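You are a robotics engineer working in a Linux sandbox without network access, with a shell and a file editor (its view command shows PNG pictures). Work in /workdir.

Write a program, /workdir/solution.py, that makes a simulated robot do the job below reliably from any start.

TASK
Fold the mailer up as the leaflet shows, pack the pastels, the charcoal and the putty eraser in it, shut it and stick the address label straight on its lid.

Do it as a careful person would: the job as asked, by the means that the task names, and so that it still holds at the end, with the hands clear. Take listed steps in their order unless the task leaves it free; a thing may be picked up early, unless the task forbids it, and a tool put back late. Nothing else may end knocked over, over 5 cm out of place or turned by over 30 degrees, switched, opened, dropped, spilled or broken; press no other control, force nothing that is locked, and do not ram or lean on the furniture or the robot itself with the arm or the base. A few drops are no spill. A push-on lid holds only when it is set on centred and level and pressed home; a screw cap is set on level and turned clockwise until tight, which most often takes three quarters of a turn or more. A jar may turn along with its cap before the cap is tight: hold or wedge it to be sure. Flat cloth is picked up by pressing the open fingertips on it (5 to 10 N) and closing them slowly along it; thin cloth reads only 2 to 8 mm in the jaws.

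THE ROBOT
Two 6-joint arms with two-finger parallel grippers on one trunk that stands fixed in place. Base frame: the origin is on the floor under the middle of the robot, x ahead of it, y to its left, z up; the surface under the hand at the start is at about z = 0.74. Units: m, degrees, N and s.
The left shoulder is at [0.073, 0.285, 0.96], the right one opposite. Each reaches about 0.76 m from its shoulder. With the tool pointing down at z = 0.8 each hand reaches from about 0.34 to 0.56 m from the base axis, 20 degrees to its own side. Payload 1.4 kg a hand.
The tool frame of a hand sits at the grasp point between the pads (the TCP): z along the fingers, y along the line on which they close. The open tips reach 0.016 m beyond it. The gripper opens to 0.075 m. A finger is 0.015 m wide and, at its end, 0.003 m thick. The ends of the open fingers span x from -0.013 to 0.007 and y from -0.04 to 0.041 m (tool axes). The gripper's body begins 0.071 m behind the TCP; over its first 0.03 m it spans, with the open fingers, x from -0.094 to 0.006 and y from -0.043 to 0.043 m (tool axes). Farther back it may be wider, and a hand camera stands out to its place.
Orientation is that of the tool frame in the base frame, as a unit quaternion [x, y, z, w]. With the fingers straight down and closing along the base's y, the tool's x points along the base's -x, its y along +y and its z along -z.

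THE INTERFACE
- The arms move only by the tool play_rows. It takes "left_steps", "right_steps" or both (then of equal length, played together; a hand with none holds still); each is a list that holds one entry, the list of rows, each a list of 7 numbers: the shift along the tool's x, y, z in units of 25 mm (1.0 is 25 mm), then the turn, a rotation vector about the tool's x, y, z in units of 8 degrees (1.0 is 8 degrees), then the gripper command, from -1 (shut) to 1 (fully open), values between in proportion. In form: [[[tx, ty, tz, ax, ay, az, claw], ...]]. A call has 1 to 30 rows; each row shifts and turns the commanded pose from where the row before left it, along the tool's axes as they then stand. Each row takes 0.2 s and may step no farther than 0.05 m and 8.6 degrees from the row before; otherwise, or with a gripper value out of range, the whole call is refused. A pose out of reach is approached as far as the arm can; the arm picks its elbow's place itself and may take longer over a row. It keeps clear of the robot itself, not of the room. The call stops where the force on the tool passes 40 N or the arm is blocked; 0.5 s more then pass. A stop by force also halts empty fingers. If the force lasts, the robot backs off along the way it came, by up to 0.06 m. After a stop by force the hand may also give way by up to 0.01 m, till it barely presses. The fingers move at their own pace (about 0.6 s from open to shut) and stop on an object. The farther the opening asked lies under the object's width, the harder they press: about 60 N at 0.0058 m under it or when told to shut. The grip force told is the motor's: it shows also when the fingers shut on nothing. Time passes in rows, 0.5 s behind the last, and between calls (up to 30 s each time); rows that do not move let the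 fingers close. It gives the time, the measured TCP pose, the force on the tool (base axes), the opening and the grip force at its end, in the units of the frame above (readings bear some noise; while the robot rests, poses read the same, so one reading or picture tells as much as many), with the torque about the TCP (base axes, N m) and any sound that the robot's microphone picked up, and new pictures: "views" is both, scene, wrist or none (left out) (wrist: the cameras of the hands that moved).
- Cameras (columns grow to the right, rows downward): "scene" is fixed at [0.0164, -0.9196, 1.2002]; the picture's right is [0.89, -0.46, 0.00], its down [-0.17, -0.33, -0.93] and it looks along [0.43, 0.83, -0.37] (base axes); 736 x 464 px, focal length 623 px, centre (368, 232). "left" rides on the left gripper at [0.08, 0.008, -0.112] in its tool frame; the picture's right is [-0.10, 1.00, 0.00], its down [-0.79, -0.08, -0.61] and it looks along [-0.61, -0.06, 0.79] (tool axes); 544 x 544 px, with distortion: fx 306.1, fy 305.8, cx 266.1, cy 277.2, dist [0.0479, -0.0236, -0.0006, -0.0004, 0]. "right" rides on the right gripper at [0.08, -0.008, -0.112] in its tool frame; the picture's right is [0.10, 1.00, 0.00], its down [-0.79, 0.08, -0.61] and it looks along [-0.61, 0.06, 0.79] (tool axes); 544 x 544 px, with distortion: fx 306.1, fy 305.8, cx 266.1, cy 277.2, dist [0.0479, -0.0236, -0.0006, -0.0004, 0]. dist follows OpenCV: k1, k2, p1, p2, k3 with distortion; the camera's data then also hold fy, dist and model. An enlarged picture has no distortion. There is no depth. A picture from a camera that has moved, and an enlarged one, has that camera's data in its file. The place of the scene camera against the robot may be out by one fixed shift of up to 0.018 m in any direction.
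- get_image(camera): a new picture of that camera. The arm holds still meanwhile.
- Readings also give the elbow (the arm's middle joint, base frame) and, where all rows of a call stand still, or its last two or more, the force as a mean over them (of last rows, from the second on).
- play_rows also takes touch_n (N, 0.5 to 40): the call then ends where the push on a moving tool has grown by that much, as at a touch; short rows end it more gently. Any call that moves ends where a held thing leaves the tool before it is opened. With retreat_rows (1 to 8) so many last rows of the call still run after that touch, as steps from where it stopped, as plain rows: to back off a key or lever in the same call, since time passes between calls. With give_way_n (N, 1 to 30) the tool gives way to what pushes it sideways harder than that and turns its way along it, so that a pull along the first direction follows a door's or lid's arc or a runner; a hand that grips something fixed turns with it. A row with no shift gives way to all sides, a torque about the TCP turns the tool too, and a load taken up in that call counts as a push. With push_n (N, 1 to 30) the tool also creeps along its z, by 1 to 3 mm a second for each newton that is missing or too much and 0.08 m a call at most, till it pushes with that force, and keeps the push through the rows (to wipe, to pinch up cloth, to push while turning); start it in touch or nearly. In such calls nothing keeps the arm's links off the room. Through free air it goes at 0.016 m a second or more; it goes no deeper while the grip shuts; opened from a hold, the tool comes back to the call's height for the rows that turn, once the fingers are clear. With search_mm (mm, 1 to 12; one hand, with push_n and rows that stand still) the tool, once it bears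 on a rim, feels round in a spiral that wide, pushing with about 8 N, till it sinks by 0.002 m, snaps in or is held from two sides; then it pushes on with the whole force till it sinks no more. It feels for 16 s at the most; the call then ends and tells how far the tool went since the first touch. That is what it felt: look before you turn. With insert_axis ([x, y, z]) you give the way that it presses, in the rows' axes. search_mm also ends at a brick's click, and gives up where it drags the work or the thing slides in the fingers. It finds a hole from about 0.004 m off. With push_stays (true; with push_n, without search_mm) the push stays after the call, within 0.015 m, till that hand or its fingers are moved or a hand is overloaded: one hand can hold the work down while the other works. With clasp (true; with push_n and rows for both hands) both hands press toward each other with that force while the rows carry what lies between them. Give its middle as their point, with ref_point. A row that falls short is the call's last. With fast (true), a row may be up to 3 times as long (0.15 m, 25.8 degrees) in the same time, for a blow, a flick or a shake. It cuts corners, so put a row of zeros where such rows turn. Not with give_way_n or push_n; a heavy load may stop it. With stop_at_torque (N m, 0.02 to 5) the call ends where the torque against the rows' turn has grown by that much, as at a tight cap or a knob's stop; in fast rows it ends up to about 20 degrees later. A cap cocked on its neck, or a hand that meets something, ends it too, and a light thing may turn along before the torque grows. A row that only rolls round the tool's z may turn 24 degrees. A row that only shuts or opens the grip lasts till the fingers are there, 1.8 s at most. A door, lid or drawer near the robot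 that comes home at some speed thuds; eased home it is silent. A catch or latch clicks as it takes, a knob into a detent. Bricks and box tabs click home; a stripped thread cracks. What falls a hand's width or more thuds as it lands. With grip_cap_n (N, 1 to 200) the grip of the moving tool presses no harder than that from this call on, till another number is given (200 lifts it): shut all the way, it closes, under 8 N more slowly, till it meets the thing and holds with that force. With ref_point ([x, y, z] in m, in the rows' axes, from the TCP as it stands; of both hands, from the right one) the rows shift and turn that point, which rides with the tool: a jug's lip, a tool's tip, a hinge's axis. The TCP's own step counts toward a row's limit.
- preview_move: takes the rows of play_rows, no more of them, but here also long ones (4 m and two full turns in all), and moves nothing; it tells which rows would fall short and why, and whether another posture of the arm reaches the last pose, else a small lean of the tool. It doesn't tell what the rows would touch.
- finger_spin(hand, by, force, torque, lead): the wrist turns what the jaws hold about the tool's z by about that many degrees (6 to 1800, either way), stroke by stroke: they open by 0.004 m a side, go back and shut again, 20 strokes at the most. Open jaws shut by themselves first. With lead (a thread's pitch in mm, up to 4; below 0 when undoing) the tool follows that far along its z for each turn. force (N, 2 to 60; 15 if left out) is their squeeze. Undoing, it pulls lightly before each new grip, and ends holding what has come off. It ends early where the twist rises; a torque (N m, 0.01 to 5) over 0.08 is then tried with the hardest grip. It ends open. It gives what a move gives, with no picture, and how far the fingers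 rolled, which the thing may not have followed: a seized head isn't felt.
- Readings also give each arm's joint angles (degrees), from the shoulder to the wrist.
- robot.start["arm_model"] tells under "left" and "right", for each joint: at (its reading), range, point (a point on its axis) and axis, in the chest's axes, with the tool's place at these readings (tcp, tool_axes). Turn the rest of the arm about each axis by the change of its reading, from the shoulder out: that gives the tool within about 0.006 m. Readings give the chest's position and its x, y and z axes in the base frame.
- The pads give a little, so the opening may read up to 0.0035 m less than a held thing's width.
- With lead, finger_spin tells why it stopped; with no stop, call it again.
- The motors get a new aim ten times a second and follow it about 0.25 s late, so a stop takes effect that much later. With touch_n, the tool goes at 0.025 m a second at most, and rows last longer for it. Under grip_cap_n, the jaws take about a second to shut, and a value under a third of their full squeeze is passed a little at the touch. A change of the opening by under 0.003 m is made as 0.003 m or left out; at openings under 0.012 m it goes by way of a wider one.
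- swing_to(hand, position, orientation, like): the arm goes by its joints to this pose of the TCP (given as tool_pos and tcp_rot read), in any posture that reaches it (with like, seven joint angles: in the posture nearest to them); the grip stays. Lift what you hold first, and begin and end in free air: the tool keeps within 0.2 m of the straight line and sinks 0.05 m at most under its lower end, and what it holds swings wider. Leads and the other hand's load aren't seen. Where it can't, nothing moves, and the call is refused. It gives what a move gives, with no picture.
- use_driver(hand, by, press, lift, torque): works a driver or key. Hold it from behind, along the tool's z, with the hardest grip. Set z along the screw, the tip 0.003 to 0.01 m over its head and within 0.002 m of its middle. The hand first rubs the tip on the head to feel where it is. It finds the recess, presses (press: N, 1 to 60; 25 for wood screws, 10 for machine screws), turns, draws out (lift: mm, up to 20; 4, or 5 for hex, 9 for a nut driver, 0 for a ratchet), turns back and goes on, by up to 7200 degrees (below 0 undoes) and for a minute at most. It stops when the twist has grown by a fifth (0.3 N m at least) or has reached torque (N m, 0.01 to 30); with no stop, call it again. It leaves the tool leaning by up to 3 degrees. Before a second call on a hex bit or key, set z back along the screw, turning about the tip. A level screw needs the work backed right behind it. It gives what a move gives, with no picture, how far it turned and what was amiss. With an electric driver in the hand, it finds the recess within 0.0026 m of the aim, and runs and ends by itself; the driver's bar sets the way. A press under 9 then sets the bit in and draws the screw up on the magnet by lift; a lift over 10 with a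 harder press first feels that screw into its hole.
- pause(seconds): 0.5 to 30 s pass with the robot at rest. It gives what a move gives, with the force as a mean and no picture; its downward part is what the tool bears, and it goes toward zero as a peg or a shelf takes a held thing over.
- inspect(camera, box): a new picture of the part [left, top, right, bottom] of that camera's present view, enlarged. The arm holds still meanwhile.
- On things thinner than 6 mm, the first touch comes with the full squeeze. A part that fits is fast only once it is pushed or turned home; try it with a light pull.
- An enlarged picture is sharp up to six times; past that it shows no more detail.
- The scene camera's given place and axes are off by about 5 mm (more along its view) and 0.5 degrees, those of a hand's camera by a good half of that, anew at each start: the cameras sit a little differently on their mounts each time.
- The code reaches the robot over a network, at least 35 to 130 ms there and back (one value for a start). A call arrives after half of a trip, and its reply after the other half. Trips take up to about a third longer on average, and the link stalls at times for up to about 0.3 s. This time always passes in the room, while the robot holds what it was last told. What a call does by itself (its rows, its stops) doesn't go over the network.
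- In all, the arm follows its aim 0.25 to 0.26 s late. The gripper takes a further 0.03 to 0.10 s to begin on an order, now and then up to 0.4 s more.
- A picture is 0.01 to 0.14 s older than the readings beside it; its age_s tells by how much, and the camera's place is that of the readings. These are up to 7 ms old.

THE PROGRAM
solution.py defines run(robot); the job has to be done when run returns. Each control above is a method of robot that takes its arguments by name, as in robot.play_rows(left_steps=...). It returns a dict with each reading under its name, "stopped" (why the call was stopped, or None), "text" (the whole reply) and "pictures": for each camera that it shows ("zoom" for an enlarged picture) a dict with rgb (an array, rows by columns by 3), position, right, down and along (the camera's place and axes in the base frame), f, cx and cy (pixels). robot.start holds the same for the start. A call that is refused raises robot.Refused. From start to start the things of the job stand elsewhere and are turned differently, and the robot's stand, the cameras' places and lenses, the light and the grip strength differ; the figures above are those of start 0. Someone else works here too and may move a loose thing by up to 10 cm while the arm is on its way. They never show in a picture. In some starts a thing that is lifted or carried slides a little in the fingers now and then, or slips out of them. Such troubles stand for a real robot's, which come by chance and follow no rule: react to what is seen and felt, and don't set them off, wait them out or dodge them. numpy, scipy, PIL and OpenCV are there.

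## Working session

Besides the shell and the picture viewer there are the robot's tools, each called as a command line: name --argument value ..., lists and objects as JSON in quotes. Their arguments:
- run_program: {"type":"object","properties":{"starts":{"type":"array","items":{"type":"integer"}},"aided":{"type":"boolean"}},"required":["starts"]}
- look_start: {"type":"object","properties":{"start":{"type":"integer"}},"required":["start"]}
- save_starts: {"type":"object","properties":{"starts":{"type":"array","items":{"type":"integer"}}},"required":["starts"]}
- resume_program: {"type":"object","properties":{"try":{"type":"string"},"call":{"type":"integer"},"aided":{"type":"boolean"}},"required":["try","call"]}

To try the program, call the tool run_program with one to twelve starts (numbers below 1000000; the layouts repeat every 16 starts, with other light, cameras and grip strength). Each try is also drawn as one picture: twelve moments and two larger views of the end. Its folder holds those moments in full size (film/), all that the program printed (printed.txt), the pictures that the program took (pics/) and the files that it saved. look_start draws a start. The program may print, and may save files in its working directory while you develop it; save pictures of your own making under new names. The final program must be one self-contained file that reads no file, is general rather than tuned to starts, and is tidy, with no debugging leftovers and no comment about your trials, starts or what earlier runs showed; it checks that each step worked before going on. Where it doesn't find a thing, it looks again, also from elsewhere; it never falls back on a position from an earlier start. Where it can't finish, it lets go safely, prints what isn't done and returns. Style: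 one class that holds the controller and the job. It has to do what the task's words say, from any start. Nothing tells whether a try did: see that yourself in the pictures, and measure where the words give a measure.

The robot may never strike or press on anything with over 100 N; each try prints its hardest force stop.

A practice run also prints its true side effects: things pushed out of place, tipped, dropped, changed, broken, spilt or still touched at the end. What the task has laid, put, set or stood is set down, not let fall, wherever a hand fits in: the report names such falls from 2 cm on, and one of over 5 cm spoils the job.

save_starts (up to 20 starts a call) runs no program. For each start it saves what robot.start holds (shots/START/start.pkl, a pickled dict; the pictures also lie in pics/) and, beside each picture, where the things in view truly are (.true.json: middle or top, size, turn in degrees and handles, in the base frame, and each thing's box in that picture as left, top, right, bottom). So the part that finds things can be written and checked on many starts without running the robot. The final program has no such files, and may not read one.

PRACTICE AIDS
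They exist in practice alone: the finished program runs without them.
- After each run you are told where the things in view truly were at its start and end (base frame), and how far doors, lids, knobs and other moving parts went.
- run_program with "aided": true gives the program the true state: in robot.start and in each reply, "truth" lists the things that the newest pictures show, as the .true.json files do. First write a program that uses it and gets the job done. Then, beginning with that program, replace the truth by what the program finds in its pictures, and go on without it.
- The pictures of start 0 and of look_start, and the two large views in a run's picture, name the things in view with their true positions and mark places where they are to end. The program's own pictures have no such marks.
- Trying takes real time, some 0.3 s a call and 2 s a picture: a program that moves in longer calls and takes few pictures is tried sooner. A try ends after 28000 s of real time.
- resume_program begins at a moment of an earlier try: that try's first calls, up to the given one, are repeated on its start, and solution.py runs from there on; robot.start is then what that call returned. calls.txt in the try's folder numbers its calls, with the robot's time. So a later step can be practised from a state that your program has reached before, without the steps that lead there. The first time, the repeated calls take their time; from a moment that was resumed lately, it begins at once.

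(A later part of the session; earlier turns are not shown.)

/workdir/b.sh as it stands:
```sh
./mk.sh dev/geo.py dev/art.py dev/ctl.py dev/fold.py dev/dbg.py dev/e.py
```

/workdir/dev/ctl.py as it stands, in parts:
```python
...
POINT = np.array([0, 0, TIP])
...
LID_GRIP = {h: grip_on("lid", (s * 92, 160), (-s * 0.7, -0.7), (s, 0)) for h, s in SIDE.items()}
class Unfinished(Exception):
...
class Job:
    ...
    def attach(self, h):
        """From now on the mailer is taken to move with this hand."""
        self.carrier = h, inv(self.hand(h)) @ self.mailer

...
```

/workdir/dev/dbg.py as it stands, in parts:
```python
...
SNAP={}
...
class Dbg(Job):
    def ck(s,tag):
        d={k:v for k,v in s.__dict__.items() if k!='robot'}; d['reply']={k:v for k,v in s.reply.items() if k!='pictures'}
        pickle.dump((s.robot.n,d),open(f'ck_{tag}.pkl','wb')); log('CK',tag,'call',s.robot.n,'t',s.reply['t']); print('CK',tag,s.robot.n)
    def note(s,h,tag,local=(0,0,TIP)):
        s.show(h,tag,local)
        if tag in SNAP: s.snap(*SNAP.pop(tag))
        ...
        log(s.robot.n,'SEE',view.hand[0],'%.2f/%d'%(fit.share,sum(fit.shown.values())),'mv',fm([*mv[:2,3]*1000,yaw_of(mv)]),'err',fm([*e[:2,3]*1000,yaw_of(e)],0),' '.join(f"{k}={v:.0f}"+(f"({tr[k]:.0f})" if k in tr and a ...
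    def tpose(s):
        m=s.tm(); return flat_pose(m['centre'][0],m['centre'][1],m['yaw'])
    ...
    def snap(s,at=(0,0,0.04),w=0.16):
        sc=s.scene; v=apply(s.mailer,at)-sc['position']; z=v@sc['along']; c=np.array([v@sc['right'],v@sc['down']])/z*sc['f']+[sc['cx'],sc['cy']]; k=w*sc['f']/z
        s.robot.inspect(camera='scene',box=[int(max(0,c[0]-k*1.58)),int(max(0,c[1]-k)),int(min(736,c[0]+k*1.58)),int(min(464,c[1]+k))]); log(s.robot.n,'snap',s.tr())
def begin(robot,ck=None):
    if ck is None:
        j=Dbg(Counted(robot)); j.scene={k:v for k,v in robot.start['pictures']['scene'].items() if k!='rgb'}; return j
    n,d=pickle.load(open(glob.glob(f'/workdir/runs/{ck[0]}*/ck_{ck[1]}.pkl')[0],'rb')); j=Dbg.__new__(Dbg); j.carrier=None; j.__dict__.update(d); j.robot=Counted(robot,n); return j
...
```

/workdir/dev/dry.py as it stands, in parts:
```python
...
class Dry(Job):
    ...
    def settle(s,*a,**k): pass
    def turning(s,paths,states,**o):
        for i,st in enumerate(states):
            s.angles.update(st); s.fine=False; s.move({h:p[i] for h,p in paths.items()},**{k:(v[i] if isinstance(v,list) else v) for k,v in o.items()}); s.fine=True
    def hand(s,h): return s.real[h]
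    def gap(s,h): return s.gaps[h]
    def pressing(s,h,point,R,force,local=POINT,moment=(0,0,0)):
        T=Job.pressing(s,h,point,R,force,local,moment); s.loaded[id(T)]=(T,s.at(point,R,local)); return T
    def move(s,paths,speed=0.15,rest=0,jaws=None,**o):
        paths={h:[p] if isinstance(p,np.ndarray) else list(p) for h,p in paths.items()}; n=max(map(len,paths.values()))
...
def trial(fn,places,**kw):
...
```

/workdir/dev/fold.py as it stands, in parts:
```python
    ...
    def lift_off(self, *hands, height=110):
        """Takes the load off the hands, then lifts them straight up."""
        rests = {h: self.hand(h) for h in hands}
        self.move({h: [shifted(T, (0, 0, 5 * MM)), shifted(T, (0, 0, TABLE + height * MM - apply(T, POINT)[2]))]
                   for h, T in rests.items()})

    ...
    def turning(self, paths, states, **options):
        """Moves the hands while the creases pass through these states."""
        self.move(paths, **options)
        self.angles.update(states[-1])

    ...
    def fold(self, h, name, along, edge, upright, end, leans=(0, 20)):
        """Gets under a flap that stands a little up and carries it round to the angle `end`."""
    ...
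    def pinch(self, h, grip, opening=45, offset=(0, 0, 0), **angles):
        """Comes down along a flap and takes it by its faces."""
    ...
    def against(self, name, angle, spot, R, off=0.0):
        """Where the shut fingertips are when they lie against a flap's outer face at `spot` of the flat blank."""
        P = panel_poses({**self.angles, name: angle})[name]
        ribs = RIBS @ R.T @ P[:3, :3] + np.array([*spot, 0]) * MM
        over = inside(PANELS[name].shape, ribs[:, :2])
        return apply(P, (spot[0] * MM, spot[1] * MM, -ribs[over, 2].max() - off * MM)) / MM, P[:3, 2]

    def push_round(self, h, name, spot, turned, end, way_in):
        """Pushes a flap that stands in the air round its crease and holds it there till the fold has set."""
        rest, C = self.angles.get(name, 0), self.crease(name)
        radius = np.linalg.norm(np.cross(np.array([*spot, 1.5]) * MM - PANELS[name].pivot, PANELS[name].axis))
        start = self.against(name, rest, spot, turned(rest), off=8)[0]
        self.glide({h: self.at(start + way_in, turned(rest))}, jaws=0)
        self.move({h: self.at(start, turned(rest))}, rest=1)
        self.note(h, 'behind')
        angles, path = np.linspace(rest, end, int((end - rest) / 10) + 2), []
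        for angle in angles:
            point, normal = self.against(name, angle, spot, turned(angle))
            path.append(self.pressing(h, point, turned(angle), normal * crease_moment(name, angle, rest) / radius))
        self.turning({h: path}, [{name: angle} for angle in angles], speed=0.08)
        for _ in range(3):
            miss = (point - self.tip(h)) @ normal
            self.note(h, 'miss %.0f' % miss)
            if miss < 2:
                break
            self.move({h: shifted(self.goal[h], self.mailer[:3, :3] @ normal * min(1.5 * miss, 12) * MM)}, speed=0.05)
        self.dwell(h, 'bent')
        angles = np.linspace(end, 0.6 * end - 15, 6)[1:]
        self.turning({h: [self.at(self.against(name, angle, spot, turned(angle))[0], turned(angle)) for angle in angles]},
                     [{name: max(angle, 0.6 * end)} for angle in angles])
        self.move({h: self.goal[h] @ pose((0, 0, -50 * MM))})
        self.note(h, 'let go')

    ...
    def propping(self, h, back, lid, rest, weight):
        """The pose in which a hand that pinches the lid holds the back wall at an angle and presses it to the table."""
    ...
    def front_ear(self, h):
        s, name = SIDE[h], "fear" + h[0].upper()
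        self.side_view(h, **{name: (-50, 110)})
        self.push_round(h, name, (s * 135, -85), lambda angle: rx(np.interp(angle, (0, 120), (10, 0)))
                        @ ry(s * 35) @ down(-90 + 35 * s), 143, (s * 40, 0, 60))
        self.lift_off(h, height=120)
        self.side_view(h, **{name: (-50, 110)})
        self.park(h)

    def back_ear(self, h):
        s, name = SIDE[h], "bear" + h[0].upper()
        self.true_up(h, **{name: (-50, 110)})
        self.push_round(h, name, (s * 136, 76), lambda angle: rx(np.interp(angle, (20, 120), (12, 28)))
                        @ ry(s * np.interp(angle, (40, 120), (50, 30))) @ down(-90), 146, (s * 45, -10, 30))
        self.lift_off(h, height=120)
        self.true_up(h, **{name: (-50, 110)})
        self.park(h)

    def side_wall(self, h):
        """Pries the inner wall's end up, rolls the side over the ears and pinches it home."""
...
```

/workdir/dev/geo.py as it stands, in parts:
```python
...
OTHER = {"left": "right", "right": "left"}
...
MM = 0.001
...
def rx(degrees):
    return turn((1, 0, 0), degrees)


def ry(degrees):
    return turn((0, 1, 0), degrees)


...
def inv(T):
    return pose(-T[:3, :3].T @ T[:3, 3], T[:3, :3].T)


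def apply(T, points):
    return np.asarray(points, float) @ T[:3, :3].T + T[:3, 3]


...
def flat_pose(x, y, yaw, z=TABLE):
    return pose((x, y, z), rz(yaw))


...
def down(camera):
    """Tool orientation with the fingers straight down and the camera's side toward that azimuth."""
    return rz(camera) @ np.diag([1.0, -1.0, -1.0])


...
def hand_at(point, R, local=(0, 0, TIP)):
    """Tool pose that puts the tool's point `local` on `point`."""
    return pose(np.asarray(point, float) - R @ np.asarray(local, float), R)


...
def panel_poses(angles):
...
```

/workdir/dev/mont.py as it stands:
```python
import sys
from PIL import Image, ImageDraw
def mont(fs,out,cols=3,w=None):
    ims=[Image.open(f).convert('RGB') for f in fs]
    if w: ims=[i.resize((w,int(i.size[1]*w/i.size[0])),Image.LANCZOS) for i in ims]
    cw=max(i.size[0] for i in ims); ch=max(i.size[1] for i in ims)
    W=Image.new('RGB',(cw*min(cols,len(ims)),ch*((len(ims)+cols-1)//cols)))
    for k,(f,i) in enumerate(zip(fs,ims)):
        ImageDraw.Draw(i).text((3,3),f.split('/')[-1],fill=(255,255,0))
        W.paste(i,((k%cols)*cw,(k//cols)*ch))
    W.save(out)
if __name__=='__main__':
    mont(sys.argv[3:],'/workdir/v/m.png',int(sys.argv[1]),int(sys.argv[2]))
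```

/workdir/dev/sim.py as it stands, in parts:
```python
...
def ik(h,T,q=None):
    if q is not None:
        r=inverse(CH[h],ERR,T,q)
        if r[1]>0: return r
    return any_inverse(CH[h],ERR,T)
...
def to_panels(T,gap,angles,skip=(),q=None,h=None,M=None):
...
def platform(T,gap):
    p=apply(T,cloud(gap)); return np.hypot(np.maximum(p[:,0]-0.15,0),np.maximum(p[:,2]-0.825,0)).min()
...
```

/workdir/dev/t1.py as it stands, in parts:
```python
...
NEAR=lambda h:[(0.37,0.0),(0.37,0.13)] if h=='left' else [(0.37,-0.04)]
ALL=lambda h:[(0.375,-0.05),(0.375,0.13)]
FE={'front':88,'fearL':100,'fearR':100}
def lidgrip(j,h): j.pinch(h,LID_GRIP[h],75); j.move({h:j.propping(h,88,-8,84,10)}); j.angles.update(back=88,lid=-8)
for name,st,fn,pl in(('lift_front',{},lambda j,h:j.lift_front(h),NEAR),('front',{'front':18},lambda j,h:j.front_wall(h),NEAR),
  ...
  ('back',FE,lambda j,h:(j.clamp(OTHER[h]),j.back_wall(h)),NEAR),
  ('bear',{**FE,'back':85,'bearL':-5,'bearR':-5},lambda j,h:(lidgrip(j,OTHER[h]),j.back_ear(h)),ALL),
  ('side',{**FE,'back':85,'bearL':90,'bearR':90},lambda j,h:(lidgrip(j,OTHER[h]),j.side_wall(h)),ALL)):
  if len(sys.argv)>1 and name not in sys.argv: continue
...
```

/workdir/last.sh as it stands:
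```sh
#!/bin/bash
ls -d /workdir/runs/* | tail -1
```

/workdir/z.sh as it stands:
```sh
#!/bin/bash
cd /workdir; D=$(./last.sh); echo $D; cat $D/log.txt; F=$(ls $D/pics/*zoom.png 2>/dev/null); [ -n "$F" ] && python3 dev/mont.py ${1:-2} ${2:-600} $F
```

```bash
cd /workdir && cat > dev/t2.py <<'E'
exec(open('/workdir/dev/dry.py').read())
SK={'pry':('front','bear','inner'),'clamp':('front',),'pinch':('wing','lid','tuck'),'side_wall':('inner','outer'),'lidgrip':('wing',)}
FE={'front':88,'fearL':100,'fearR':100}
def lidgrip(j,h,lid): j.pinch(h,LID_GRIP[h],75); j.move({h:j.propping(h,88,lid,84,10)}); j.angles.update(back=88,lid=lid)
h='left'
def f(j): j.angles.update({**FE,'back':88,'bearL':-9,'bearR':-5}); lidgrip(j,OTHER[h],-28); j.back_ear(h)
j=trial(f,[(0.357,0.045)],skip=SK,lim=dict(margin=5,hands=15,body=20,card=20))
for tag,T,g,q,mg,M,a in j.rec:
    if tag.startswith('push_round:42') : print(tag,np.round(apply(inv(M)@T[h],POINT)*1000),np.round(q[h]),'%.0f'%(g[h]*1000), {k:round(v*1000) for k,v in to_panels(inv(M)@T[h],g[h],a).items() if v<0.02})
E
python3 dev/t2.py | tail -40
```

```text
(0.357, 0.045)
   card 3 lidgrip:4 r lid
   card 6 push_round:424<back_ear l bearL
   card -1 push_round:430<back_ear l bearL
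   card -1 push_round:439<back_ear l bearL
push_round:423<back_ear [-150.  -30.  181.] [ 14.  -7. 120.  46.  71. -36.] 3 {}
push_round:423<back_ear [-148.  -20.  173.] [ 12.  -2. 118.  45.  68. -34.] 3 {}
push_round:423<back_ear [-147.   -9.  164.] [ 10.   2. 116.  44.  66. -32.] 3 {}
push_round:423<back_ear [-146.    1.  155.] [  9.   6. 114.  43.  63. -30.] 3 {}
push_round:423<back_ear [-146.   12.  145.] [  7.  10. 113.  42.  60. -29.] 3 {}
push_round:423<back_ear [-148.   22.  134.] [  5.  15. 111.  42.  58. -27.] 3 {}
push_round:423<back_ear [-149.   32.  123.] [  3.  19. 109.  41.  55. -25.] 3 {}
push_round:423<back_ear [-152.   41.  112.] [  1.  23. 107.  40.  52. -23.] 3 {}
push_round:423<back_ear [-156.   50.  100.] [ -1.  27. 105.  39.  50. -21.] 3 {}
push_round:423<back_ear [-160.   59.   87.] [ -3.  32. 104.  38.  47. -19.] 3 {}
push_round:423<back_ear [-165.   66.   74.] [ -5.  36. 102.  37.  44. -18.] 3 {}
push_round:423<back_ear [-171.   73.   61.] [ -7.  40. 100.  36.  42. -16.] 3 {}
push_round:423<back_ear [-177.   79.   47.] [ -9.  45.  98.  35.  39. -14.] 3 {}
push_round:424<back_ear [-154.   84.   32.] [ -6.  46. 100.  28.  39.  -9.] 3 {'bearL': 7}
push_round:424<back_ear [-132.   89.   17.] [ -2.  48. 100.  21.  40.  -4.] 3 {'table': 13, 'bearL': 6}
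```

```bash
cd /workdir && sed -i 's/turned(rest), off=8)/turned(rest), off=20)/; s/146, (s \* 45, -10, 30))/140, (s * 45, -5, 25))/' dev/fold.py && cat > dev/e.py <<'E'
def exp(robot):
    j=begin(robot,('041_start13','back')); j.robot.truth=robot.start['truth']; j.home=flat_pose(0.367,0.04,-90)
    h,g='left','right'; j.attach(g)
    j.back_ear(h); j.ck('bear')
    for k in ('roll 3','roll 5','squeezed'): SNAP[k]=((-0.08,0.0,0.06),0.14)
    j.side_wall(h); j.ck('side')
    j.snap((0.0,0.0,0.06),0.2)
E
./b.sh
```

```text
built
```

resume_program --try "041_start13" --call 149 --aided true

```text
start 13: the program ran to its end; ended at 490 s after 54 calls; force stops 0; side effects: kit mailer right dust is still touched; picture: runs/042_start13/film.png
truly, at the start (base frame, m): mailer middle [0.376, 0.023, 0.741], turned -99.0 degrees; pastels middle [0.502, -0.299, 0.757], turned -73.0 degrees; mailer inside top [0.38, 0.023, 0.743], turned -99.0 degrees; charcoal middle [0.429, -0.317, 0.756], turned -79.0 degrees; putty eraser middle [0.369, -0.342, 0.756], turned -68.0 degrees; label middle [0.398, 0.38, 0.815], turned -90.0 degrees; mailer front wall middle [0.283, 0.038, 0.741], turned to 0.0 degrees (shut 90.0, open 0.0); mailer right inner wall middle [0.343, -0.185, 0.741], turned to 0.0 degrees (shut 90.0, open 0.0); mailer right wall top middle [0.349, -0.147, 0.741], turned to 0.0 degrees (shut 90.0, open 0.0); mailer left front ear middle [0.303, 0.158, 0.741], turned to -0.0 degrees (shut 90.0, open 0.0); mailer right outer wall middle [0.355, -0.109, 0.741], turned to -0.0 degrees (shut 90.0, open 0.0); mailer right front ear middle [0.265, -0.082, 0.741], turned to -0.0 degrees (shut 90.0, open 0.0); picking board middle [0.439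, -0.315, 0.744], turned -76.0 degrees; mailer left outer wall middle [0.397, 0.156, 0.741], turned to -0.0 degrees (shut 90.0, open 0.0); mailer right back ear middle [0.449, -0.111, 0.741], turned to 0.0 degrees (shut 90.0, open 0.0); mailer left wall top middle [0.403, 0.194, 0.741], turned to 0.0 degrees (shut 90.0, open 0.0)
truly, at the end (base frame, m): mailer middle [0.323, 0.023, 0.742], turned -83.0 degrees; pastels middle [0.502, -0.299, 0.757], turned -73.0 degrees; mailer inside top [0.327, 0.023, 0.743], turned -83.0 degrees; charcoal middle [0.429, -0.317, 0.756], turned -79.0 degrees; putty eraser middle [0.369, -0.342, 0.756], turned -68.0 degrees; label middle [0.398, 0.38, 0.815], turned -90.0 degrees; mailer right lid wing middle [0.442, -0.076, 0.861], turned to 8.2 degrees (shut 90.0, open 0.0); mailer right back ear middle [0.411, -0.088, 0.773], turned to -9.8 degrees (shut 90.0, open 0.0); mailer lid middle [0.431, 0.037, 0.859], turned to -14.9 degrees (shut 90.0, open 0.0); mailer back wall middle [0.392, 0.032, 0.776], turned to 73.9 degrees (shut 90.0, open 0.0); mailer right outer wall middle [0.341, -0.11, 0.742], turned to 0.2 degrees (shut 90.0, open 0.0); mailer right front ear middle [0.303, -0.072, 0.775], turned to 98.3 degrees (shut 90.0, open 0.0); mailer tuck flap middle [0.477, 0.043, 0.935], turned to -1.1 degrees (shut 90.0, open 0.0); mailer right wall top middle [0.346, -0.149, 0.742], turned to 0.1 degrees (shut 90.0, open 0.0); mailer right inner wall middle [0.351, -0.186, 0.742], turned to -0.0 degrees (shut 90.0, open 0.0); mailer front wall middle [0.265, 0.015, 0.777], turned to 90.6 degrees (shut 90.0, open 0.0)
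truly, parts that move: mailer front wall turns from 90 (shut) to 0 (open) degrees: 0 at the start, 0 to 150.6 on the way, 90.6 at the end; mailer right inner wall turns from 90 (shut) to 0 (open) degrees: 0 at the start, 0 to 0 on the way, -0 at the end; mailer right wall top turns from 90 (shut) to 0 (open) degrees: 0 at the start, 0 to 0.1 on the way, 0.1 at the end; mailer left front ear turns from 90 (shut) to 0 (open) degrees: -0 at the start, -42.6 to 171.7 on the way, 90.5 at the end; mailer right outer wall turns from 90 (shut) to 0 (open) degrees: -0 at the start, -0 to 0.5 on the way, 0.2 at the end; mailer right front ear turns from 90 (shut) to 0 (open) degrees: -0 at the start, -42.6 to 164.2 on the way, 98.3 at the end; mailer left outer wall turns from 90 (shut) to 0 (open) degrees: -0 at the start, -1.8 to 1.1 on the way, 0.2 at the end; mailer right back ear turns from 90 (shut) to 0 (open) degrees: 0 at the start, -22 to 0 on the way, -9.8 at the end
CK bear 168
CK side 202
```

```bash
cd /workdir && ./z.sh 2 500
```

```text
/workdir/runs/042_start13
151 SEE l 0.91/329 mv -3.9,-9.1,-1.1 err 1,4,-1 bearL=-9 back=85 lid=-23
154 SEE l 0.91/382 mv 0.1,12.2,-0.3 err 1,5,-0 bearL=-9 back=92 lid=-32
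157 SEE l 0.87/324 mv -0.7,-8.6,0.5 err 0,3,-1 bearL=-9 back=88 lid=-28
159 behind l p -130.7,97.6,22.6 d 1,3,-6 F 1,-5,2 g0 back=88 bearL=-10 lid=-27 outerL=-0 wingL=-1
160 miss 6 l p -95.1,42.2,21.1 d 13,11,11 F -7,-5,-0 g0 M(0.334,0.019,0.743,-83.0,t1) back=83 bearL=63 lid=-25 outerL=-2 wingL=62 wingR=9
161 miss -2 l p -91.0,50.0,21.4 d 16,9,10 F -9,-7,2 g0 M(0.336,0.02,0.742,-85.0,t0) bearL=70 lid=-24 outerL=0 wingL=70 wingR=7
161 bent l p -91.0,50.0,21.4 d 16,9,10 F -9,-7,2 g0 
162 bent l p -90.9,51.3,21.4 d 16,8,10 F -8,-3,1 g0 back=82
164 let go l p -146.1,16.9,51.2 d 0,-6,3 F -0,2,-2 g0 M(0.329,0.021,0.742,-83.0,t0) back=81 bearL=40 lid=-22 wingL=40 wingR=8
167 SEE l 0.67/299 mv 7.3,-20.1,7.3 err 0,3,-1 bearL=34 back=89(80) lid=-34(-22)
CK bear call 168 t 439.5
171 SEE l 0.97/109 mv 0.6,2.3,0.1 err 0,6,-0 back=86(80) lid=-34(-21)
175 over l p -248.3,-6.4,6.9 d 0,2,-2 F -0,3,-1 g73 back=80 lid=-21
   # 176 play_rows  left hand out of reach, approached as far as the arm can: row 2 (row 2: the arm would meet the robot's body; short by 0.005 m and 1.0 degrees)
176 down l p -247.9,-5.3,2.7 d 0,0,0 F -0,1,3 g73 
   # 177 play_rows  left hand out of reach, approached as far as the arm can: row 1 (row 1: the arm would meet the robot's body; short by 0.019 m and 5.0 degrees)
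177 pinned l p -182.9,-5.1,5.7 d 0,0,0 F 0,3,1 g58 
   # 178 play_rows  left hand out of reach, approached as far as the arm can: row 1 (row 1: the arm would meet the robot's body; short by 0.012 m and 6.0 degrees)
178 pried l p -182.7,-4.9,6.1 d 0,0,0 F -1,-3,1 g55 
178 held l p -211.9,1.8,7.0 d 0,0,0 F -1,-3,1 g55 
179 held l p -211.9,0.7,6.1 d 0,1,1 F 0,3,-0 g55 
   # 181 play_rows  left hand out of reach, approached as far as the arm can: row 1 (row 1: the arm would meet the robot's body; short by 0.027 m and 0.0 degrees)
183 SEE l 0.74/189 mv -1.9,-5.3,-0.5 err -1,4,-1 innerL=0 lid=-33(-18)
   # 184 play_rows  left hand out of reach, approached as far as the arm can: row 4 (row 4: the arm would meet the robot's body; short by 0.009 m and 0.0 degrees)
184 behind l p -256.7,-15.0,28.1 d 0,0,0 F 1,-0,1 g0 M(0.327,0.024,0.742,-83.0,t0) back=77 lid=-18 wingR=8
   # 185 play_rows  left hand out of reach, approached as far as the arm can: row 1 (row 1: the arm would meet the robot's body; short by 0.012 m and 1.0 degrees)
185 roll 0 l p -255.7,-11.6,28.6 d 0,0,0 F 0,-0,3 g0 
186 roll 1 l p -159.2,-4.0,103.6 d 2,-3,-1 F -1,-0,-2 g0 
187 roll 2 l p -118.7,-10.9,111.0 d 5,2,-3 F -0,1,3 g20 
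188 roll 3 l p -92.2,-15.4,92.4 d 3,5,-3 F 0,-1,4 g57 
189 snap 
190 roll 4 l p -68.1,-15.3,80.9 d 2,5,-4 F -4,-3,1 g50 
191 roll 5 l p -49.0,-11.6,68.7 d -4,2,-7 F -2,-2,1 g50 
192 snap 
193 roll 6 l p -47.9,-9.9,48.0 d -4,1,-7 F -3,-3,1 g43 
194 roll 7 l p -64.5,-11.9,31.1 d -0,4,-5 F 0,-1,2 g28 
195 roll 8 l p -70.2,-11.9,26.6 d -1,5,-4 F 0,-1,1 g21 
196 squeezed l p -90.4,-14.2,23.4 d -4,6,-3 F 6,0,6 g2 M(0.323,0.023,0.742,-83.0,t0) back=74 fearL=90 front=91 lid=-15
197 snap 
199 let go l p -87.4,-39.0,101.6 d -5,-1,-3 F -1,0,-2 g30 
201 SEE l 0.50/287 mv 18.4,-7.3,0.6 err 16,1,-0 lid=-22(-15)
CK side call 202 t 489.7
203 snap 
```

```bash
cd /workdir
nproc; cat > dev/o1.py <<'E'
exec(open('/workdir/dev/dry.py').read())
from multiprocessing import Pool
import itertools
FE={'front':88,'fearL':98,'fearR':98,'back':88,'lid':-27}
J=[Dry(0.367,y) for y in(-0.13,0.13)]
for j in J: j.angles.update(FE)
def ev(a):
    ang,az,lx,ly,hz=a; R=rx(ly)@ry(-lx)@down(az); j=J[0]
    p,n=j.against('bearL',ang,(-134,59+hz),R,off=15 if ang<0 else 0)
    T=hand_at(p*MM,R); d=to_panels(T,0.0,{**FE,'bearL':ang},skip=('bearL','base','outerL','topL','innerL'))
    k=min(d,key=d.get); P=panel_poses({**FE,'bearL':ang})['bearL']; off=-apply(inv(P),p*MM)[2]*1000-(15 if ang<0 else 0)
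    m=min(ik('left',j.mailer@T)[1] for j in J) if d[k]>0.005 else -99
    return a,d[k]*1000,k,off,m,1000*platform(J[0].mailer@T,0)
if __name__=='__main__':
  with Pool() as P:
    for ang in(-15,20,50,80,110,140):
        r=P.map(ev,list(itertools.product([ang],(-150,-120,-90,-60,-30),(10,20,30,40,50,60),(-10,0,10,20,30,40),(20,40))))
        r=[x for x in r if x[4]>4 and x[3]<14]; r.sort(key=lambda x:-min(x[1],30)+x[3])
        print(ang,' | '.join('az%d x%d y%d h%d: %.0f %s off%.0f m%.0f'%(*x[0][1:],x[1],x[2],x[3],x[4]) for x in r[:7]))
E
time python3 dev/o1.py
```

```text
2
-15 az-30 x40 y-10 h40: 28 wingL off7 m19 | az-60 x50 y-10 h40: 30 table off10 m11 | az-90 x60 y0 h40: 32 wingL off11 m16 | az-60 x40 y-10 h40: 26 wingL off9 m16 | az-30 x50 y0 h40: 27 table off11 m28 | az-90 x60 y10 h40: 29 wingL off14 m28 | az-90 x50 y-10 h40: 24 wingL off10 m10
20 az-90 x60 y-10 h40: 34 table off7 m10 | az-30 x50 y10 h40: 30 table off7 m31 | az-60 x50 y-10 h40: 30 wingL off7 m18 | az-90 x60 y0 h40: 37 back off7 m21 | az-60 x60 y20 h40: 36 table off7 m27 | az-60 x50 y20 h40: 36 back off7 m35 | az-90 x60 y20 h40: 36 wingL off7 m27
50 az-120 x40 y30 h40: 31 wingL off2 m42 | az-120 x40 y40 h40: 29 table off2 m32 | az-120 x30 y30 h40: 30 wingL off3 m38 | az-120 x30 y40 h40: 33 back off4 m28 | az-150 x50 y20 h40: 30 wingL off4 m35 | az-150 x40 y20 h40: 30 wingL off4 m46 | az-90 x40 y40 h40: 34 back off5 m38
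80 az-120 x40 y30 h40: 30 fearL off4 m38 | az-120 x30 y30 h40: 30 fearL off4 m35 | az-120 x40 y40 h40: 29 table off4 m29 | az-150 x50 y20 h40: 32 fearL off5 m36 | az-120 x30 y40 h40: 29 fearL off4 m25 | az-150 x40 y20 h40: 33 fearL off6 m43 | az-90 x40 y40 h40: 27 fearL off3 m33
110 az-150 x50 y20 h40: 22 fearL off5 m36 | az-30 x50 y10 h40: 20 fearL off3 m22 | az-60 x60 y40 h40: 18 fearL off1 m21 | az-150 x50 y30 h40: 20 fearL off4 m35 | az-30 x60 y40 h40: 18 fearL off1 m21 | az-60 x60 y20 h20: 17 table off2 m26 | az-150 x40 y20 h40: 21 fearL off5 m42
140 az-30 x10 y30 h40: 20 fearL off3 m17 | az-150 x50 y20 h40: 20 wingL off5 m37 | az-30 x20 y30 h40: 17 fearL off2 m21 | az-150 x50 y30 h40: 18 fearL off4 m36 | az-30 x10 y20 h40: 17 wingL off3 m17 | az-60 x10 y30 h40: 17 fearL off4 m37 | az-150 x40 y20 h40: 19 fearL off6 m43
real	0m24.882s
user	0m45.738s
sys	0m2.258s
```

```bash
cd /workdir && cat > dev/o2.py <<'E'
exec(open('/workdir/dev/o1.py').read().split("if __name__")[0])
for name,K in dict(A=((-70,52,-8),(-90,55,12),(-125,42,28),(-145,45,24)),B=((-55,47,-8),(-60,52,15),(-60,55,30),(-45,45,30)),C=((-45,45,-8),(-40,50,10),(-35,45,20),(-35,25,28))).items():
    print(name)
    for ang in(-15,0,15,30,45,60,75,90,105,120,140):
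        az,lx,ly=[np.interp(ang,(-15,25,70,120),k) for k in np.transpose(K)]
        x=ev((ang,az,lx,ly,38)); print('  %d: %.0f %s o%.0f m%.0f;'%(ang,x[1],x[2],x[3],x[4]),end='')
    print()
E
time python3 dev/o2.py
```

```text
A
  -15: 31 table o11 m12;  0: 30 wingL o8 m25;  15: 33 wingL o7 m35;  30: 24 wingL o7 m34;  45: 15 wingL o5 m36;  60: 23 wingL o2 m39;  75: 30 wingL o4 m41;  90: 27 fearL o5 m40;  105: 22 fearL o5 m39;  120: 19 fearL o5 m40;  140: 17 fearL o5 m41;
B
  -15: 32 wingL o11 m16;  0: 28 wingL o9 m30;  15: 34 wingL o7 m38;  30: 37 back o7 m34;  45: 36 back o7 m32;  60: 34 back o6 m29;  75: 31 fearL o5 m29;  90: 22 fearL o4 m32;  105: 18 fearL o2 m35;  120: 11 wingL o1 m38;  140: 0 wingL o4 m-99;
C
  -15: 33 table o10 m18;  0: 26 wingL o8 m30;  15: 33 table o7 m38;  30: 33 table o7 m39;  45: 36 table o7 m38;  60: 36 back o6 m35;  75: 31 fearL o6 m33;  90: 23 fearL o5 m32;  105: 16 fearL o5 m30;  120: 10 fearL o4 m28;  140: 14 wingL o2 m28;
real	0m1.294s
user	0m1.371s
sys	0m0.092s
```

```bash
cd /workdir && python3 - <<'E'
s=open('dev/fold.py').read()
a=s.index("        self.push_round(h, name, (s * 136, 76)"); b=s.index("        self.lift_off(h, height=120)\n        self.true_up")
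s=s[:a]+'''
        def turned(angle):
            swing, out, forward = (np.interp(angle, (-15, 25, 70, 120), k)
                                   for k in ((-20, -5, 30, 55), (52, 56, 45, 45), (-8, 18, 32, 24)))
            return rx(forward) @ ry(s * out) @ down(-90 + s * swing)

        self.push_round(h, name, (s * 134, 97), turned, 140, (s * 45, -5, 15))
'''+s[b:]
s=s.replace("turned(rest), off=20)","turned(rest), off=15)")
open('dev/fold.py','w').write(s)
s=open('dev/t1.py').read()
s=s.replace("j.propping(h,88,-8,84,10)}); j.angles.update(back=88,lid=-8)","j.propping(h,88,-27,84,10)}); j.angles.update(back=88,lid=-27)").replace("card=-2","card=12").replace("j.back_ear(h)),ALL","j.back_ear(h)),NEAR").replace("j.side_wall(h)),ALL","j.side_wall(h)),NEAR").replace("body=20","body=60").replace("'lidgrip':('wing',)","'lidgrip':('wing','lid')")
open('dev/t1.py','w').write(s)
E
python3 dev/t1.py bear side
```

```text
== bear left
(0.37, 0.0)
   card 9 lidgrip:7 r tuck
   card -1 push_round:430<back_ear l bearL
   card -1 push_round:439<back_ear l bearL
(0.37, 0.13)
   card 9 lidgrip:7 r tuck
   card -1 push_round:430<back_ear l bearL
   card -1 push_round:439<back_ear l bearL
== bear right
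(0.37, -0.04)
   card 9 lidgrip:7 l tuck
   card -1 push_round:430<back_ear r bearR
   card -1 push_round:439<back_ear r bearR
== side left
(0.37, 0.0)
   card 9 lidgrip:7 r tuck
   card 12 pry:318<side_wall l wingL
   card 4 withdraw:363<side_wall l fearL
   card 5 withdraw:364<side_wall l fearL
   card 0 side_wall:587 l topL
   card -12 side_wall:589 l fearL
(0.37, 0.13)
   card 9 lidgrip:7 r tuck
   card 12 pry:318<side_wall l wingL
   card 4 withdraw:363<side_wall l fearL
   card 5 withdraw:364<side_wall l fearL
   card 0 side_wall:587 l topL
   card -12 side_wall:589 l fearL
== side right
(0.37, -0.04)
   card 9 lidgrip:7 l tuck
   card 12 pry:318<side_wall r wingR
   card 4 withdraw:363<side_wall r fearR
   card 5 withdraw:364<side_wall r fearR
   card 0 side_wall:587 r topR
   card -12 side_wall:589 r fearR
```

```bash
cd /workdir && ./b.sh
```

```text
built
```

resume_program --try "041_start13" --call 149 --aided true

```text
start 13: the program ran to its end; ended at 495 s after 53 calls; force stops 0; side effects: kit mailer right dust is still touched; picture: runs/043_start13/film.png
truly, at the start (base frame, m): mailer middle [0.376, 0.023, 0.741], turned -99.0 degrees; pastels middle [0.502, -0.299, 0.757], turned -73.0 degrees; mailer inside top [0.38, 0.023, 0.743], turned -99.0 degrees; charcoal middle [0.429, -0.317, 0.756], turned -79.0 degrees; putty eraser middle [0.369, -0.342, 0.756], turned -68.0 degrees; label middle [0.398, 0.38, 0.815], turned -90.0 degrees; mailer front wall middle [0.283, 0.038, 0.741], turned to 0.0 degrees (shut 90.0, open 0.0); mailer right inner wall middle [0.343, -0.185, 0.741], turned to 0.0 degrees (shut 90.0, open 0.0); mailer right wall top middle [0.349, -0.147, 0.741], turned to 0.0 degrees (shut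 90.0, open 0.0); mailer left front ear middle [0.303, 0.158, 0.741], turned to -0.0 degrees (shut 90.0, open 0.0); mailer right outer wall middle [0.355, -0.109, 0.741], turned to -0.0 degrees (shut 90.0, open 0.0); mailer right front ear middle [0.265, -0.082, 0.741], turned to -0.0 degrees (shut 90.0, open 0.0); picking board middle [0.439, -0.315, 0.744], turned -76.0 degrees; mailer left outer wall middle [0.397, 0.156, 0.741], turned to -0.0 degrees (shut 90.0, open 0.0); mailer right back ear middle [0.449, -0.111, 0.741], turned to 0.0 degrees (shut 90.0, open 0.0); mailer left wall top middle [0.403, 0.194, 0.741], turned to 0.0 degrees (shut 90.0, open 0.0)
truly, at the end (base frame, m): mailer middle [0.335, 0.051, 0.743], turned -93.0 degrees; pastels middle [0.502, -0.299, 0.757], turned -73.0 degrees; mailer inside top [0.339, 0.051, 0.744], turned -93.0 degrees; charcoal middle [0.429, -0.317, 0.756], turned -79.0 degrees; putty eraser middle [0.369, -0.342, 0.756], turned -68.0 degrees; label middle [0.398, 0.38, 0.815], turned -90.0 degrees; mailer right lid wing middle [0.442, -0.068, 0.858], turned to -1.5 degrees (shut 90.0, open 0.0); mailer right back ear middle [0.404, -0.074, 0.772], turned to -9.8 degrees (shut 90.0, open 0.0); mailer lid middle [0.447, 0.045, 0.858], turned to -10.1 degrees (shut 90.0, open 0.0); mailer back wall middle [0.406, 0.047, 0.775], turned to 70.9 degrees (shut 90.0, open 0.0); mailer right outer wall middle [0.329, -0.083, 0.742], turned to 0.4 degrees (shut 90.0, open 0.0); mailer tuck flap middle [0.492, 0.043, 0.935], turned to -1.3 degrees (shut 90.0, open 0.0); mailer right front ear middle [0.298, -0.039, 0.778], turned to 97.8 degrees (shut 90.0, open 0.0); mailer right wall top middle [0.327, -0.122, 0.743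], turned to 1.0 degrees (shut 90.0, open 0.0); mailer right inner wall middle [0.325, -0.16, 0.744], turned to 1.1 degrees (shut 90.0, open 0.0); mailer left lid wing middle [0.445, 0.157, 0.863], turned to 18.4 degrees (shut 90.0, open 0.0)
truly, parts that move: mailer front wall turns from 90 (shut) to 0 (open) degrees: 0 at the start, 0 to 88.7 on the way, 88.7 at the end; mailer right inner wall turns from 90 (shut) to 0 (open) degrees: 0 at the start, 0 to 1.1 on the way, 1.1 at the end; mailer right wall top turns from 90 (shut) to 0 (open) degrees: 0 at the start, 0 to 1 on the way, 1 at the end; mailer left front ear turns from 90 (shut) to 0 (open) degrees: -0 at the start, -0 to 103.1 on the way, 84.4 at the end; mailer right outer wall turns from 90 (shut) to 0 (open) degrees: -0 at the start, -0 to 5.1 on the way, 0.4 at the end; mailer right front ear turns from 90 (shut) to 0 (open) degrees: -0 at the start, -0 to 98.4 on the way, 97.8 at the end; mailer left outer wall turns from 90 (shut) to 0 (open) degrees: -0 at the start, -0.1 to 3 on the way, 0.1 at the end; mailer right back ear turns from 90 (shut) to 0 (open) degrees: 0 at the start, -9.9 to 0 on the way, -9.8 at the end
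CK bear 167
CK side 201
```

```bash
cd /workdir && ./z.sh 2 500
```

```text
/workdir/runs/043_start13
151 SEE l 0.88/355 mv -4.3,-9.4,-1.1 err 1,3,-1 bearL=-9 back=85 lid=-23
154 SEE l 0.91/385 mv 0.4,11.8,-0.3 err 1,3,-1 bearL=-9 back=92 lid=-32
157 SEE l 0.89/338 mv -0.4,-7.3,0.3 err 0,3,-1 bearL=-9 back=88 lid=-27
159 behind l p -134.1,88.7,40.8 d 5,3,-3 F -1,0,1 g0 back=88 bearL=-10 lid=-27 outerL=-0 wingL=-1
160 miss -11 l p -81.5,54.9,51.8 d 4,5,1 F -5,-3,1 g0 M(0.331,0.024,0.75,-78.0,t5) back=91 bearL=6 lid=-33 outerR=5 wingL=101 wingR=15
160 bent l p -81.5,54.9,51.8 d 4,5,1 F -5,-3,1 g0 
161 bent l p -82.1,56.3,51.8 d 4,3,1 F -4,1,2 g0 wingL=102
163 let go l p -145.8,8.6,74.0 d 2,-8,-3 F -0,2,-1 g0 M(0.343,0.035,0.742,-86.0,t0) back=87 bearL=8 lid=-28 wingL=60 wingR=4
166 SEE l 0.51/299 mv 3.1,-7.1,5.9 err 2,4,2 bearL=8 back=88 lid=-28
CK bear call 167 t 440.8
170 SEE l 0.99/104 mv -1.6,1.4,-2.2 err -0,6,-0 
174 over l p -246.1,-7.8,6.4 d 2,2,-2 F -1,2,-3 g73 M(0.344,0.035,0.742,-87.0,t0) back=86 lid=-27 outerR=0
175 down l p -250.7,-13.9,-1.6 d -4,-12,-6 F 1,-1,19 g73 
176 pinned l p -175.1,-15.9,0.6 d 17,-9,-1 F -8,-3,25 g69 M(0.343,0.036,0.742,-87.0,t0) back=85 lid=-25
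177 pried l p -172.9,-16.0,0.6 d 18,-7,-12 F -1,-1,22 g66 innerL=33
177 held l p -201.5,-9.4,20.3 d 16,-7,-15 F -1,-1,22 g66 
178 held l p -201.7,-9.5,20.4 d 17,-7,-15 F -1,-0,22 g66 
182 SEE l 0.80/165 mv -1.7,-4.1,-1.1 err -1,4,-1 innerL=15 lid=-28(-24)
183 behind l p -251.4,-15.9,2.4 d 4,8,-2 F -0,-1,2 g0 M(0.343,0.037,0.742,-88.0,t0) back=83 innerL=15 lid=-24 wingR=3
184 roll 0 l p -222.0,-10.3,54.5 d 7,2,1 F -1,-0,-3 g0 M(0.344,0.037,0.745,-88.0,t3) back=86 innerL=37 outerL=3 topL=14
185 roll 1 l p -166.8,-5.9,100.2 d 3,-2,1 F -0,0,-1 g0 M(0.343,0.037,0.742,-88.0,t0) back=83 innerL=18 outerL=0 topL=-0 wingL=57
186 roll 2 l p -122.3,-11.0,108.8 d 7,2,-1 F 0,-0,2 g20 
187 roll 3 l p -93.6,-14.7,88.8 d 4,4,0 F -1,0,2 g57 
188 snap 
189 roll 4 l p -70.0,-15.4,77.7 d 4,5,-1 F -1,-0,1 g50 
190 roll 5 l p -53.4,-10.8,64.3 d 0,0,-3 F -2,-3,0 g50 
191 snap 
192 roll 6 l p -51.0,-9.9,44.9 d -1,0,-4 F -3,-2,0 g43 wingL=71
193 roll 7 l p -61.3,-7.2,33.6 d -0,-11,-8 F 0,-1,9 g34 back=75 lid=-13 wingL=77
194 roll 8 l p -61.1,-7.5,31.3 d -4,-13,-9 F 2,0,10 g34 back=72 lid=-9
195 squeezed l p -84.7,5.3,26.3 d -7,-13,-6 F 3,-2,6 g34 M(0.334,0.045,0.751,-91.0,t7) back=67 lid=2 outerL=3 wingL=76 wingR=-1
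196 snap 
198 let go l p -73.6,-34.5,93.9 d 8,15,6 F 2,-2,-10 g35 M(0.315,0.056,0.779,-79.0,t14) back=70 lid=-9 outerL=0 wingL=56 wingR=16
200 SEE l no fit
   # 201 play_rows stopped in row 3 (left hand): the held thing left the tool; the commanded pose is now the measured one stopped in row 3 (left hand): the held thing left the tool; the commanded pose is now the measured one
CK side call 201 t 494.4
202 snap M(0.335,0.051,0.743,-93.0,t1) back=71 fearR=98 innerR=1 lid=-10 topR=1 wingL=18 wingR=-2
```

```bash
cd /workdir && ls runs/043_start13 runs/043_start13/film runs/043_start13/pics; sed -n 155,165p runs/043_start13/calls.txt | cut -c1-200
```

```text
runs/043_start13:
calls.txt
ck_bear.pkl
ck_side.pkl
film
film.png
log.txt
pics
printed.txt
solution.py
view_151.pkl
view_154.pkl
view_157.pkl
view_166.pkl
view_170.pkl
view_182.pkl
view_200.pkl

runs/043_start13/film:
00_385s.png
01_385s.png
02_409s.png
03_409s.png
04_431s.png
05_431s.png
06_456s.png
07_456s.png
08_481s.png
09_481s.png
10_495s.png
11_495s.png

runs/043_start13/pics:
190_left.json
190_left.png
193_left.json
193_left.png
196_left.json
196_left.png
207_left.json
207_left.png
211_left.json
211_left.png
224_left.json
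224_left.png
230_zoom.json
230_zoom.png
234_zoom.json
234_zoom.png
239_zoom.json
239_zoom.png
243_left.json
243_left.png
245_zoom.json
245_zoom.png
155 396.7 s play_rows
156 397.8 s play_rows
157 397.9 s get_image
158 402.6 s play_rows
159 403.7 s play_rows
160 409.1 s play_rows
161 429.7 s pause
162 431.4 s play_rows
163 432.4 s play_rows
164 433.6 s play_rows
165 436.6 s play_rows
```

```bash
cd /workdir && python3 dev/mont.py 2 640 runs/043_start13/film/02_409s.png runs/043_start13/film/03_409s.png runs/043_start13/pics/230_zoom.png runs/043_start13/pics/196_left.png
```

```text
(no output)
```

View /workdir/v/m.png

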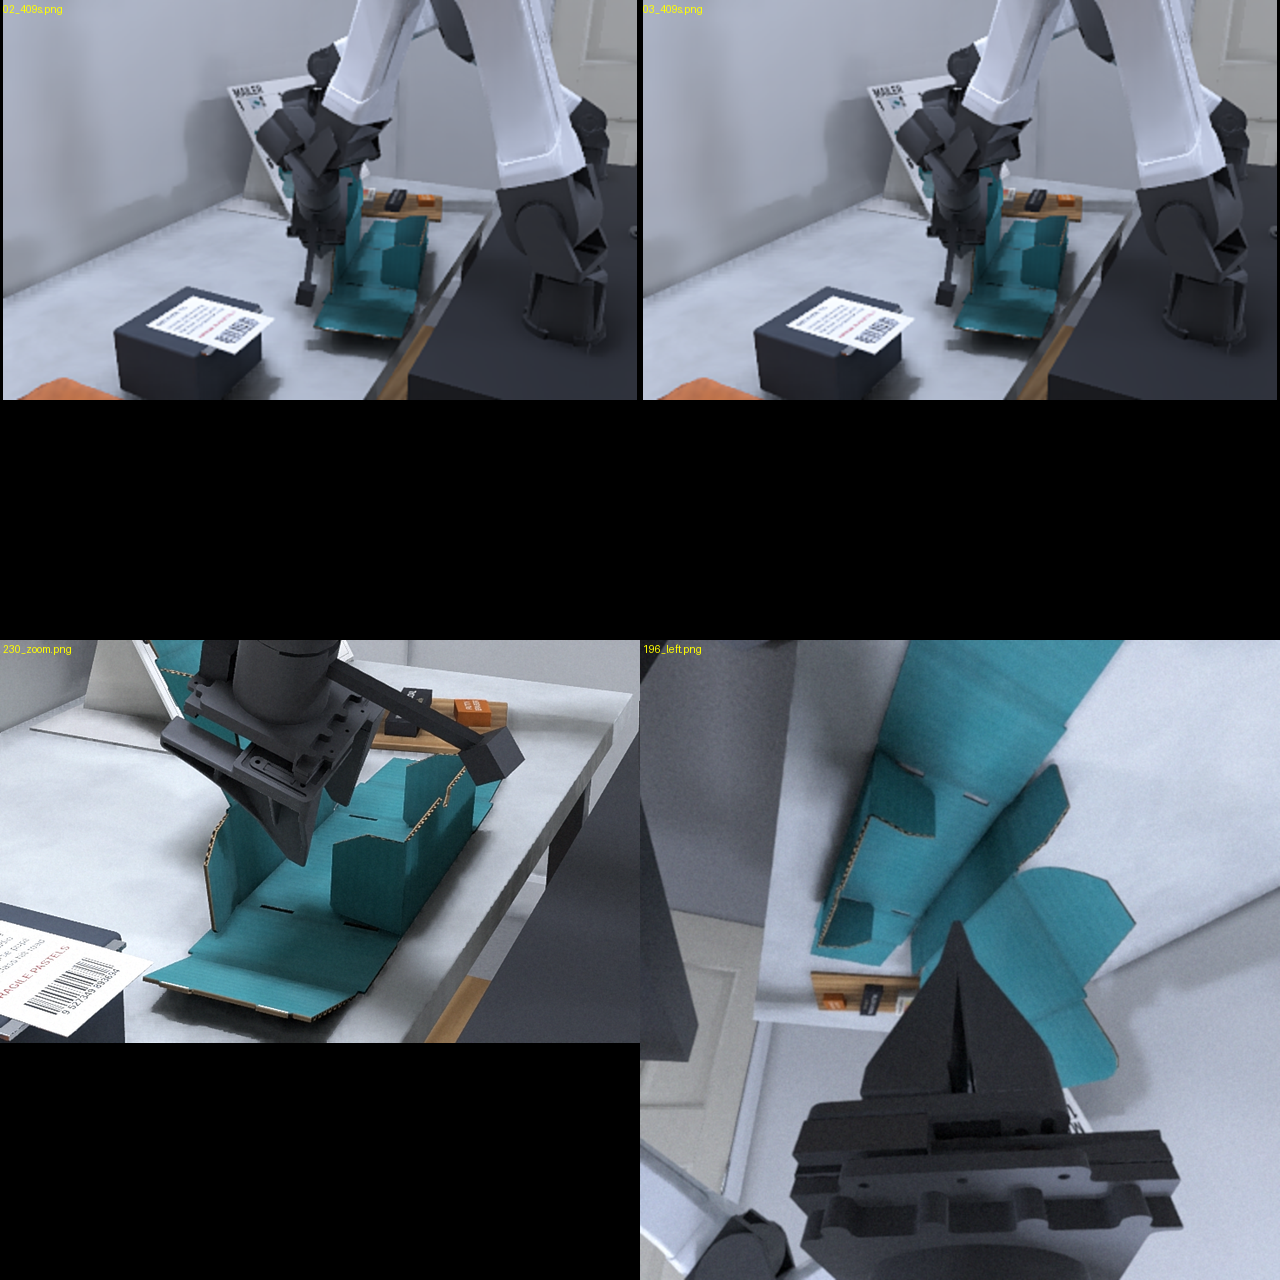

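```bash
cd /workdir && python3 - <<'E'
s=open('dev/dbg.py').read()
s=s.replace("    def tpose(s):","""    def turning(s,paths,states,**o):
        n=STEP.pop(0) if STEP else 0
        if not n: return Job.turning(s,paths,states,**o)
        for i in range(0,len(states),n):
            Job.turning(s,{h:p[i:i+n] for h,p in paths.items()},states[i:i+n],**{k:(v[i:i+n] if isinstance(v,list) else v) for k,v in o.items()})
            s.note(list(paths)[0],'st%d'%(i//n)); 
            if 'st%d'%(i//n) in STOP: raise Unfinished('stop')
    def tpose(s):""").replace("SNAP={}","SNAP={}; STEP=[]; STOP=[]")
open('dev/dbg.py','w').write(s)
E
cat > dev/e.py <<'E'
def exp(robot):
    j=begin(robot,('041_start13','back')); j.robot.truth=robot.start['truth']; j.home=flat_pose(0.367,0.04,-90)
    h,g='left','right'; j.attach(g)
    STEP[:]=[1]; STOP[:]=['st9']
    for k in ('st1','st3','st5','st7'): SNAP[k]=((-0.1,0.06,0.09),0.13)
    j.back_ear(h)
E
./b.sh
```

```text
built
```

resume_program --try "041_start13" --call 149 --aided true

```text
start 13: the program ran to its end; ended at 414 s after 24 calls; force stops 0; side effects: kit mailer right dust is still touched; kit mailer left dust is still touched; kit mailer left back ear is still touched; picture: runs/044_start13/film.png
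truly, at the start (base frame, m): mailer middle [0.376, 0.023, 0.741], turned -99.0 degrees; pastels middle [0.502, -0.299, 0.757], turned -73.0 degrees; mailer inside top [0.38, 0.023, 0.743], turned -99.0 degrees; charcoal middle [0.429, -0.317, 0.756], turned -79.0 degrees; putty eraser middle [0.369, -0.342, 0.756], turned -68.0 degrees; label middle [0.398, 0.38, 0.815], turned -90.0 degrees; mailer front wall middle [0.283, 0.038, 0.741], turned to 0.0 degrees (shut 90.0, open 0.0); mailer right inner wall middle [0.343, -0.185, 0.741], turned to 0.0 degrees (shut 90.0, open 0.0); mailer right wall top middle [0.349, -0.147, 0.741], turned to 0.0 degrees (shut 90.0, open 0.0); mailer left front ear middle [0.303, 0.158, 0.741], turned to -0.0 degrees (shut 90.0, open 0.0); mailer right outer wall middle [0.355, -0.109, 0.741], turned to -0.0 degrees (shut 90.0, open 0.0); mailer right front ear middle [0.265, -0.082, 0.741], turned to -0.0 degrees (shut 90.0, open 0.0); picking board middle [0.439, -0.315, 0.744], turned -76.0 degrees; mailer left outer wall middle [0.397, 0.156, 0.741], turned to -0.0 degrees (shut 90.0, open 0.0); mailer right back ear middle [0.449, -0.111, 0.741], turned to 0.0 degrees (shut 90.0, open 0.0); mailer left wall top middle [0.403, 0.194, 0.741], turned to 0.0 degrees (shut 90.0, open 0.0)
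truly, at the end (base frame, m): mailer middle [0.328, 0.026, 0.753], turned -75.0 degrees; pastels middle [0.502, -0.299, 0.757], turned -73.0 degrees; mailer inside top [0.332, 0.026, 0.754], turned -75.0 degrees; charcoal middle [0.429, -0.317, 0.756], turned -79.0 degrees; putty eraser middle [0.369, -0.342, 0.756], turned -68.0 degrees; label middle [0.398, 0.379, 0.815], turned -90.0 degrees; mailer right lid wing middle [0.437, -0.076, 0.863], turned to 17.3 degrees (shut 90.0, open 0.0); mailer left back ear middle [0.351, 0.152, 0.8], turned to 8.0 degrees (shut 90.0, open 0.0); mailer left outer wall middle [0.294, 0.154, 0.768], turned to -0.0 degrees (shut 90.0, open 0.0); mailer right back ear middle [0.421, -0.078, 0.773], turned to -11.9 degrees (shut 90.0, open 0.0); mailer left wall top middle [0.284, 0.192, 0.772], turned to 0.2 degrees (shut 90.0, open 0.0); mailer left lid wing middle [0.379, 0.139, 0.89], turned to 21.1 degrees (shut 90.0, open 0.0); mailer lid middle [0.415, 0.034, 0.872], turned to -32.8 degrees (shut 90.0, open 0.0); mailer left front ear middle [0.274, 0.099, 0.797], turned to 103.0 degrees (shut 90.0, open 0.0); mailer left inner wall middle [0.275, 0.228, 0.777], turned to 0.0 degrees (shut 90.0, open 0.0); mailer back wall middle [0.385, 0.036, 0.788], turned to 91.8 degrees (shut 90.0, open 0.0)
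truly, parts that move: mailer front wall turns from 90 (shut) to 0 (open) degrees: 0 at the start, 0 to 88.7 on the way, 88.7 at the end; mailer right inner wall turns from 90 (shut) to 0 (open) degrees: 0 at the start, 0 to 0 on the way, -0 at the end; mailer right wall top turns from 90 (shut) to 0 (open) degrees: 0 at the start, 0 to 0.1 on the way, 0.1 at the end; mailer left front ear turns from 90 (shut) to 0 (open) degrees: -0 at the start, -0 to 103.1 on the way, 103 at the end; mailer right outer wall turns from 90 (shut) to 0 (open) degrees: -0 at the start, -0 to 6.5 on the way, 6.5 at the end; mailer right front ear turns from 90 (shut) to 0 (open) degrees: -0 at the start, -0 to 98.4 on the way, 98.4 at the end; mailer left outer wall turns from 90 (shut) to 0 (open) degrees: -0 at the start, -0 to -0 on the way, -0 at the end; mailer right back ear turns from 90 (shut) to 0 (open) degrees: 0 at the start, -11.9 to 0 on the way, -11.9 at the end
```

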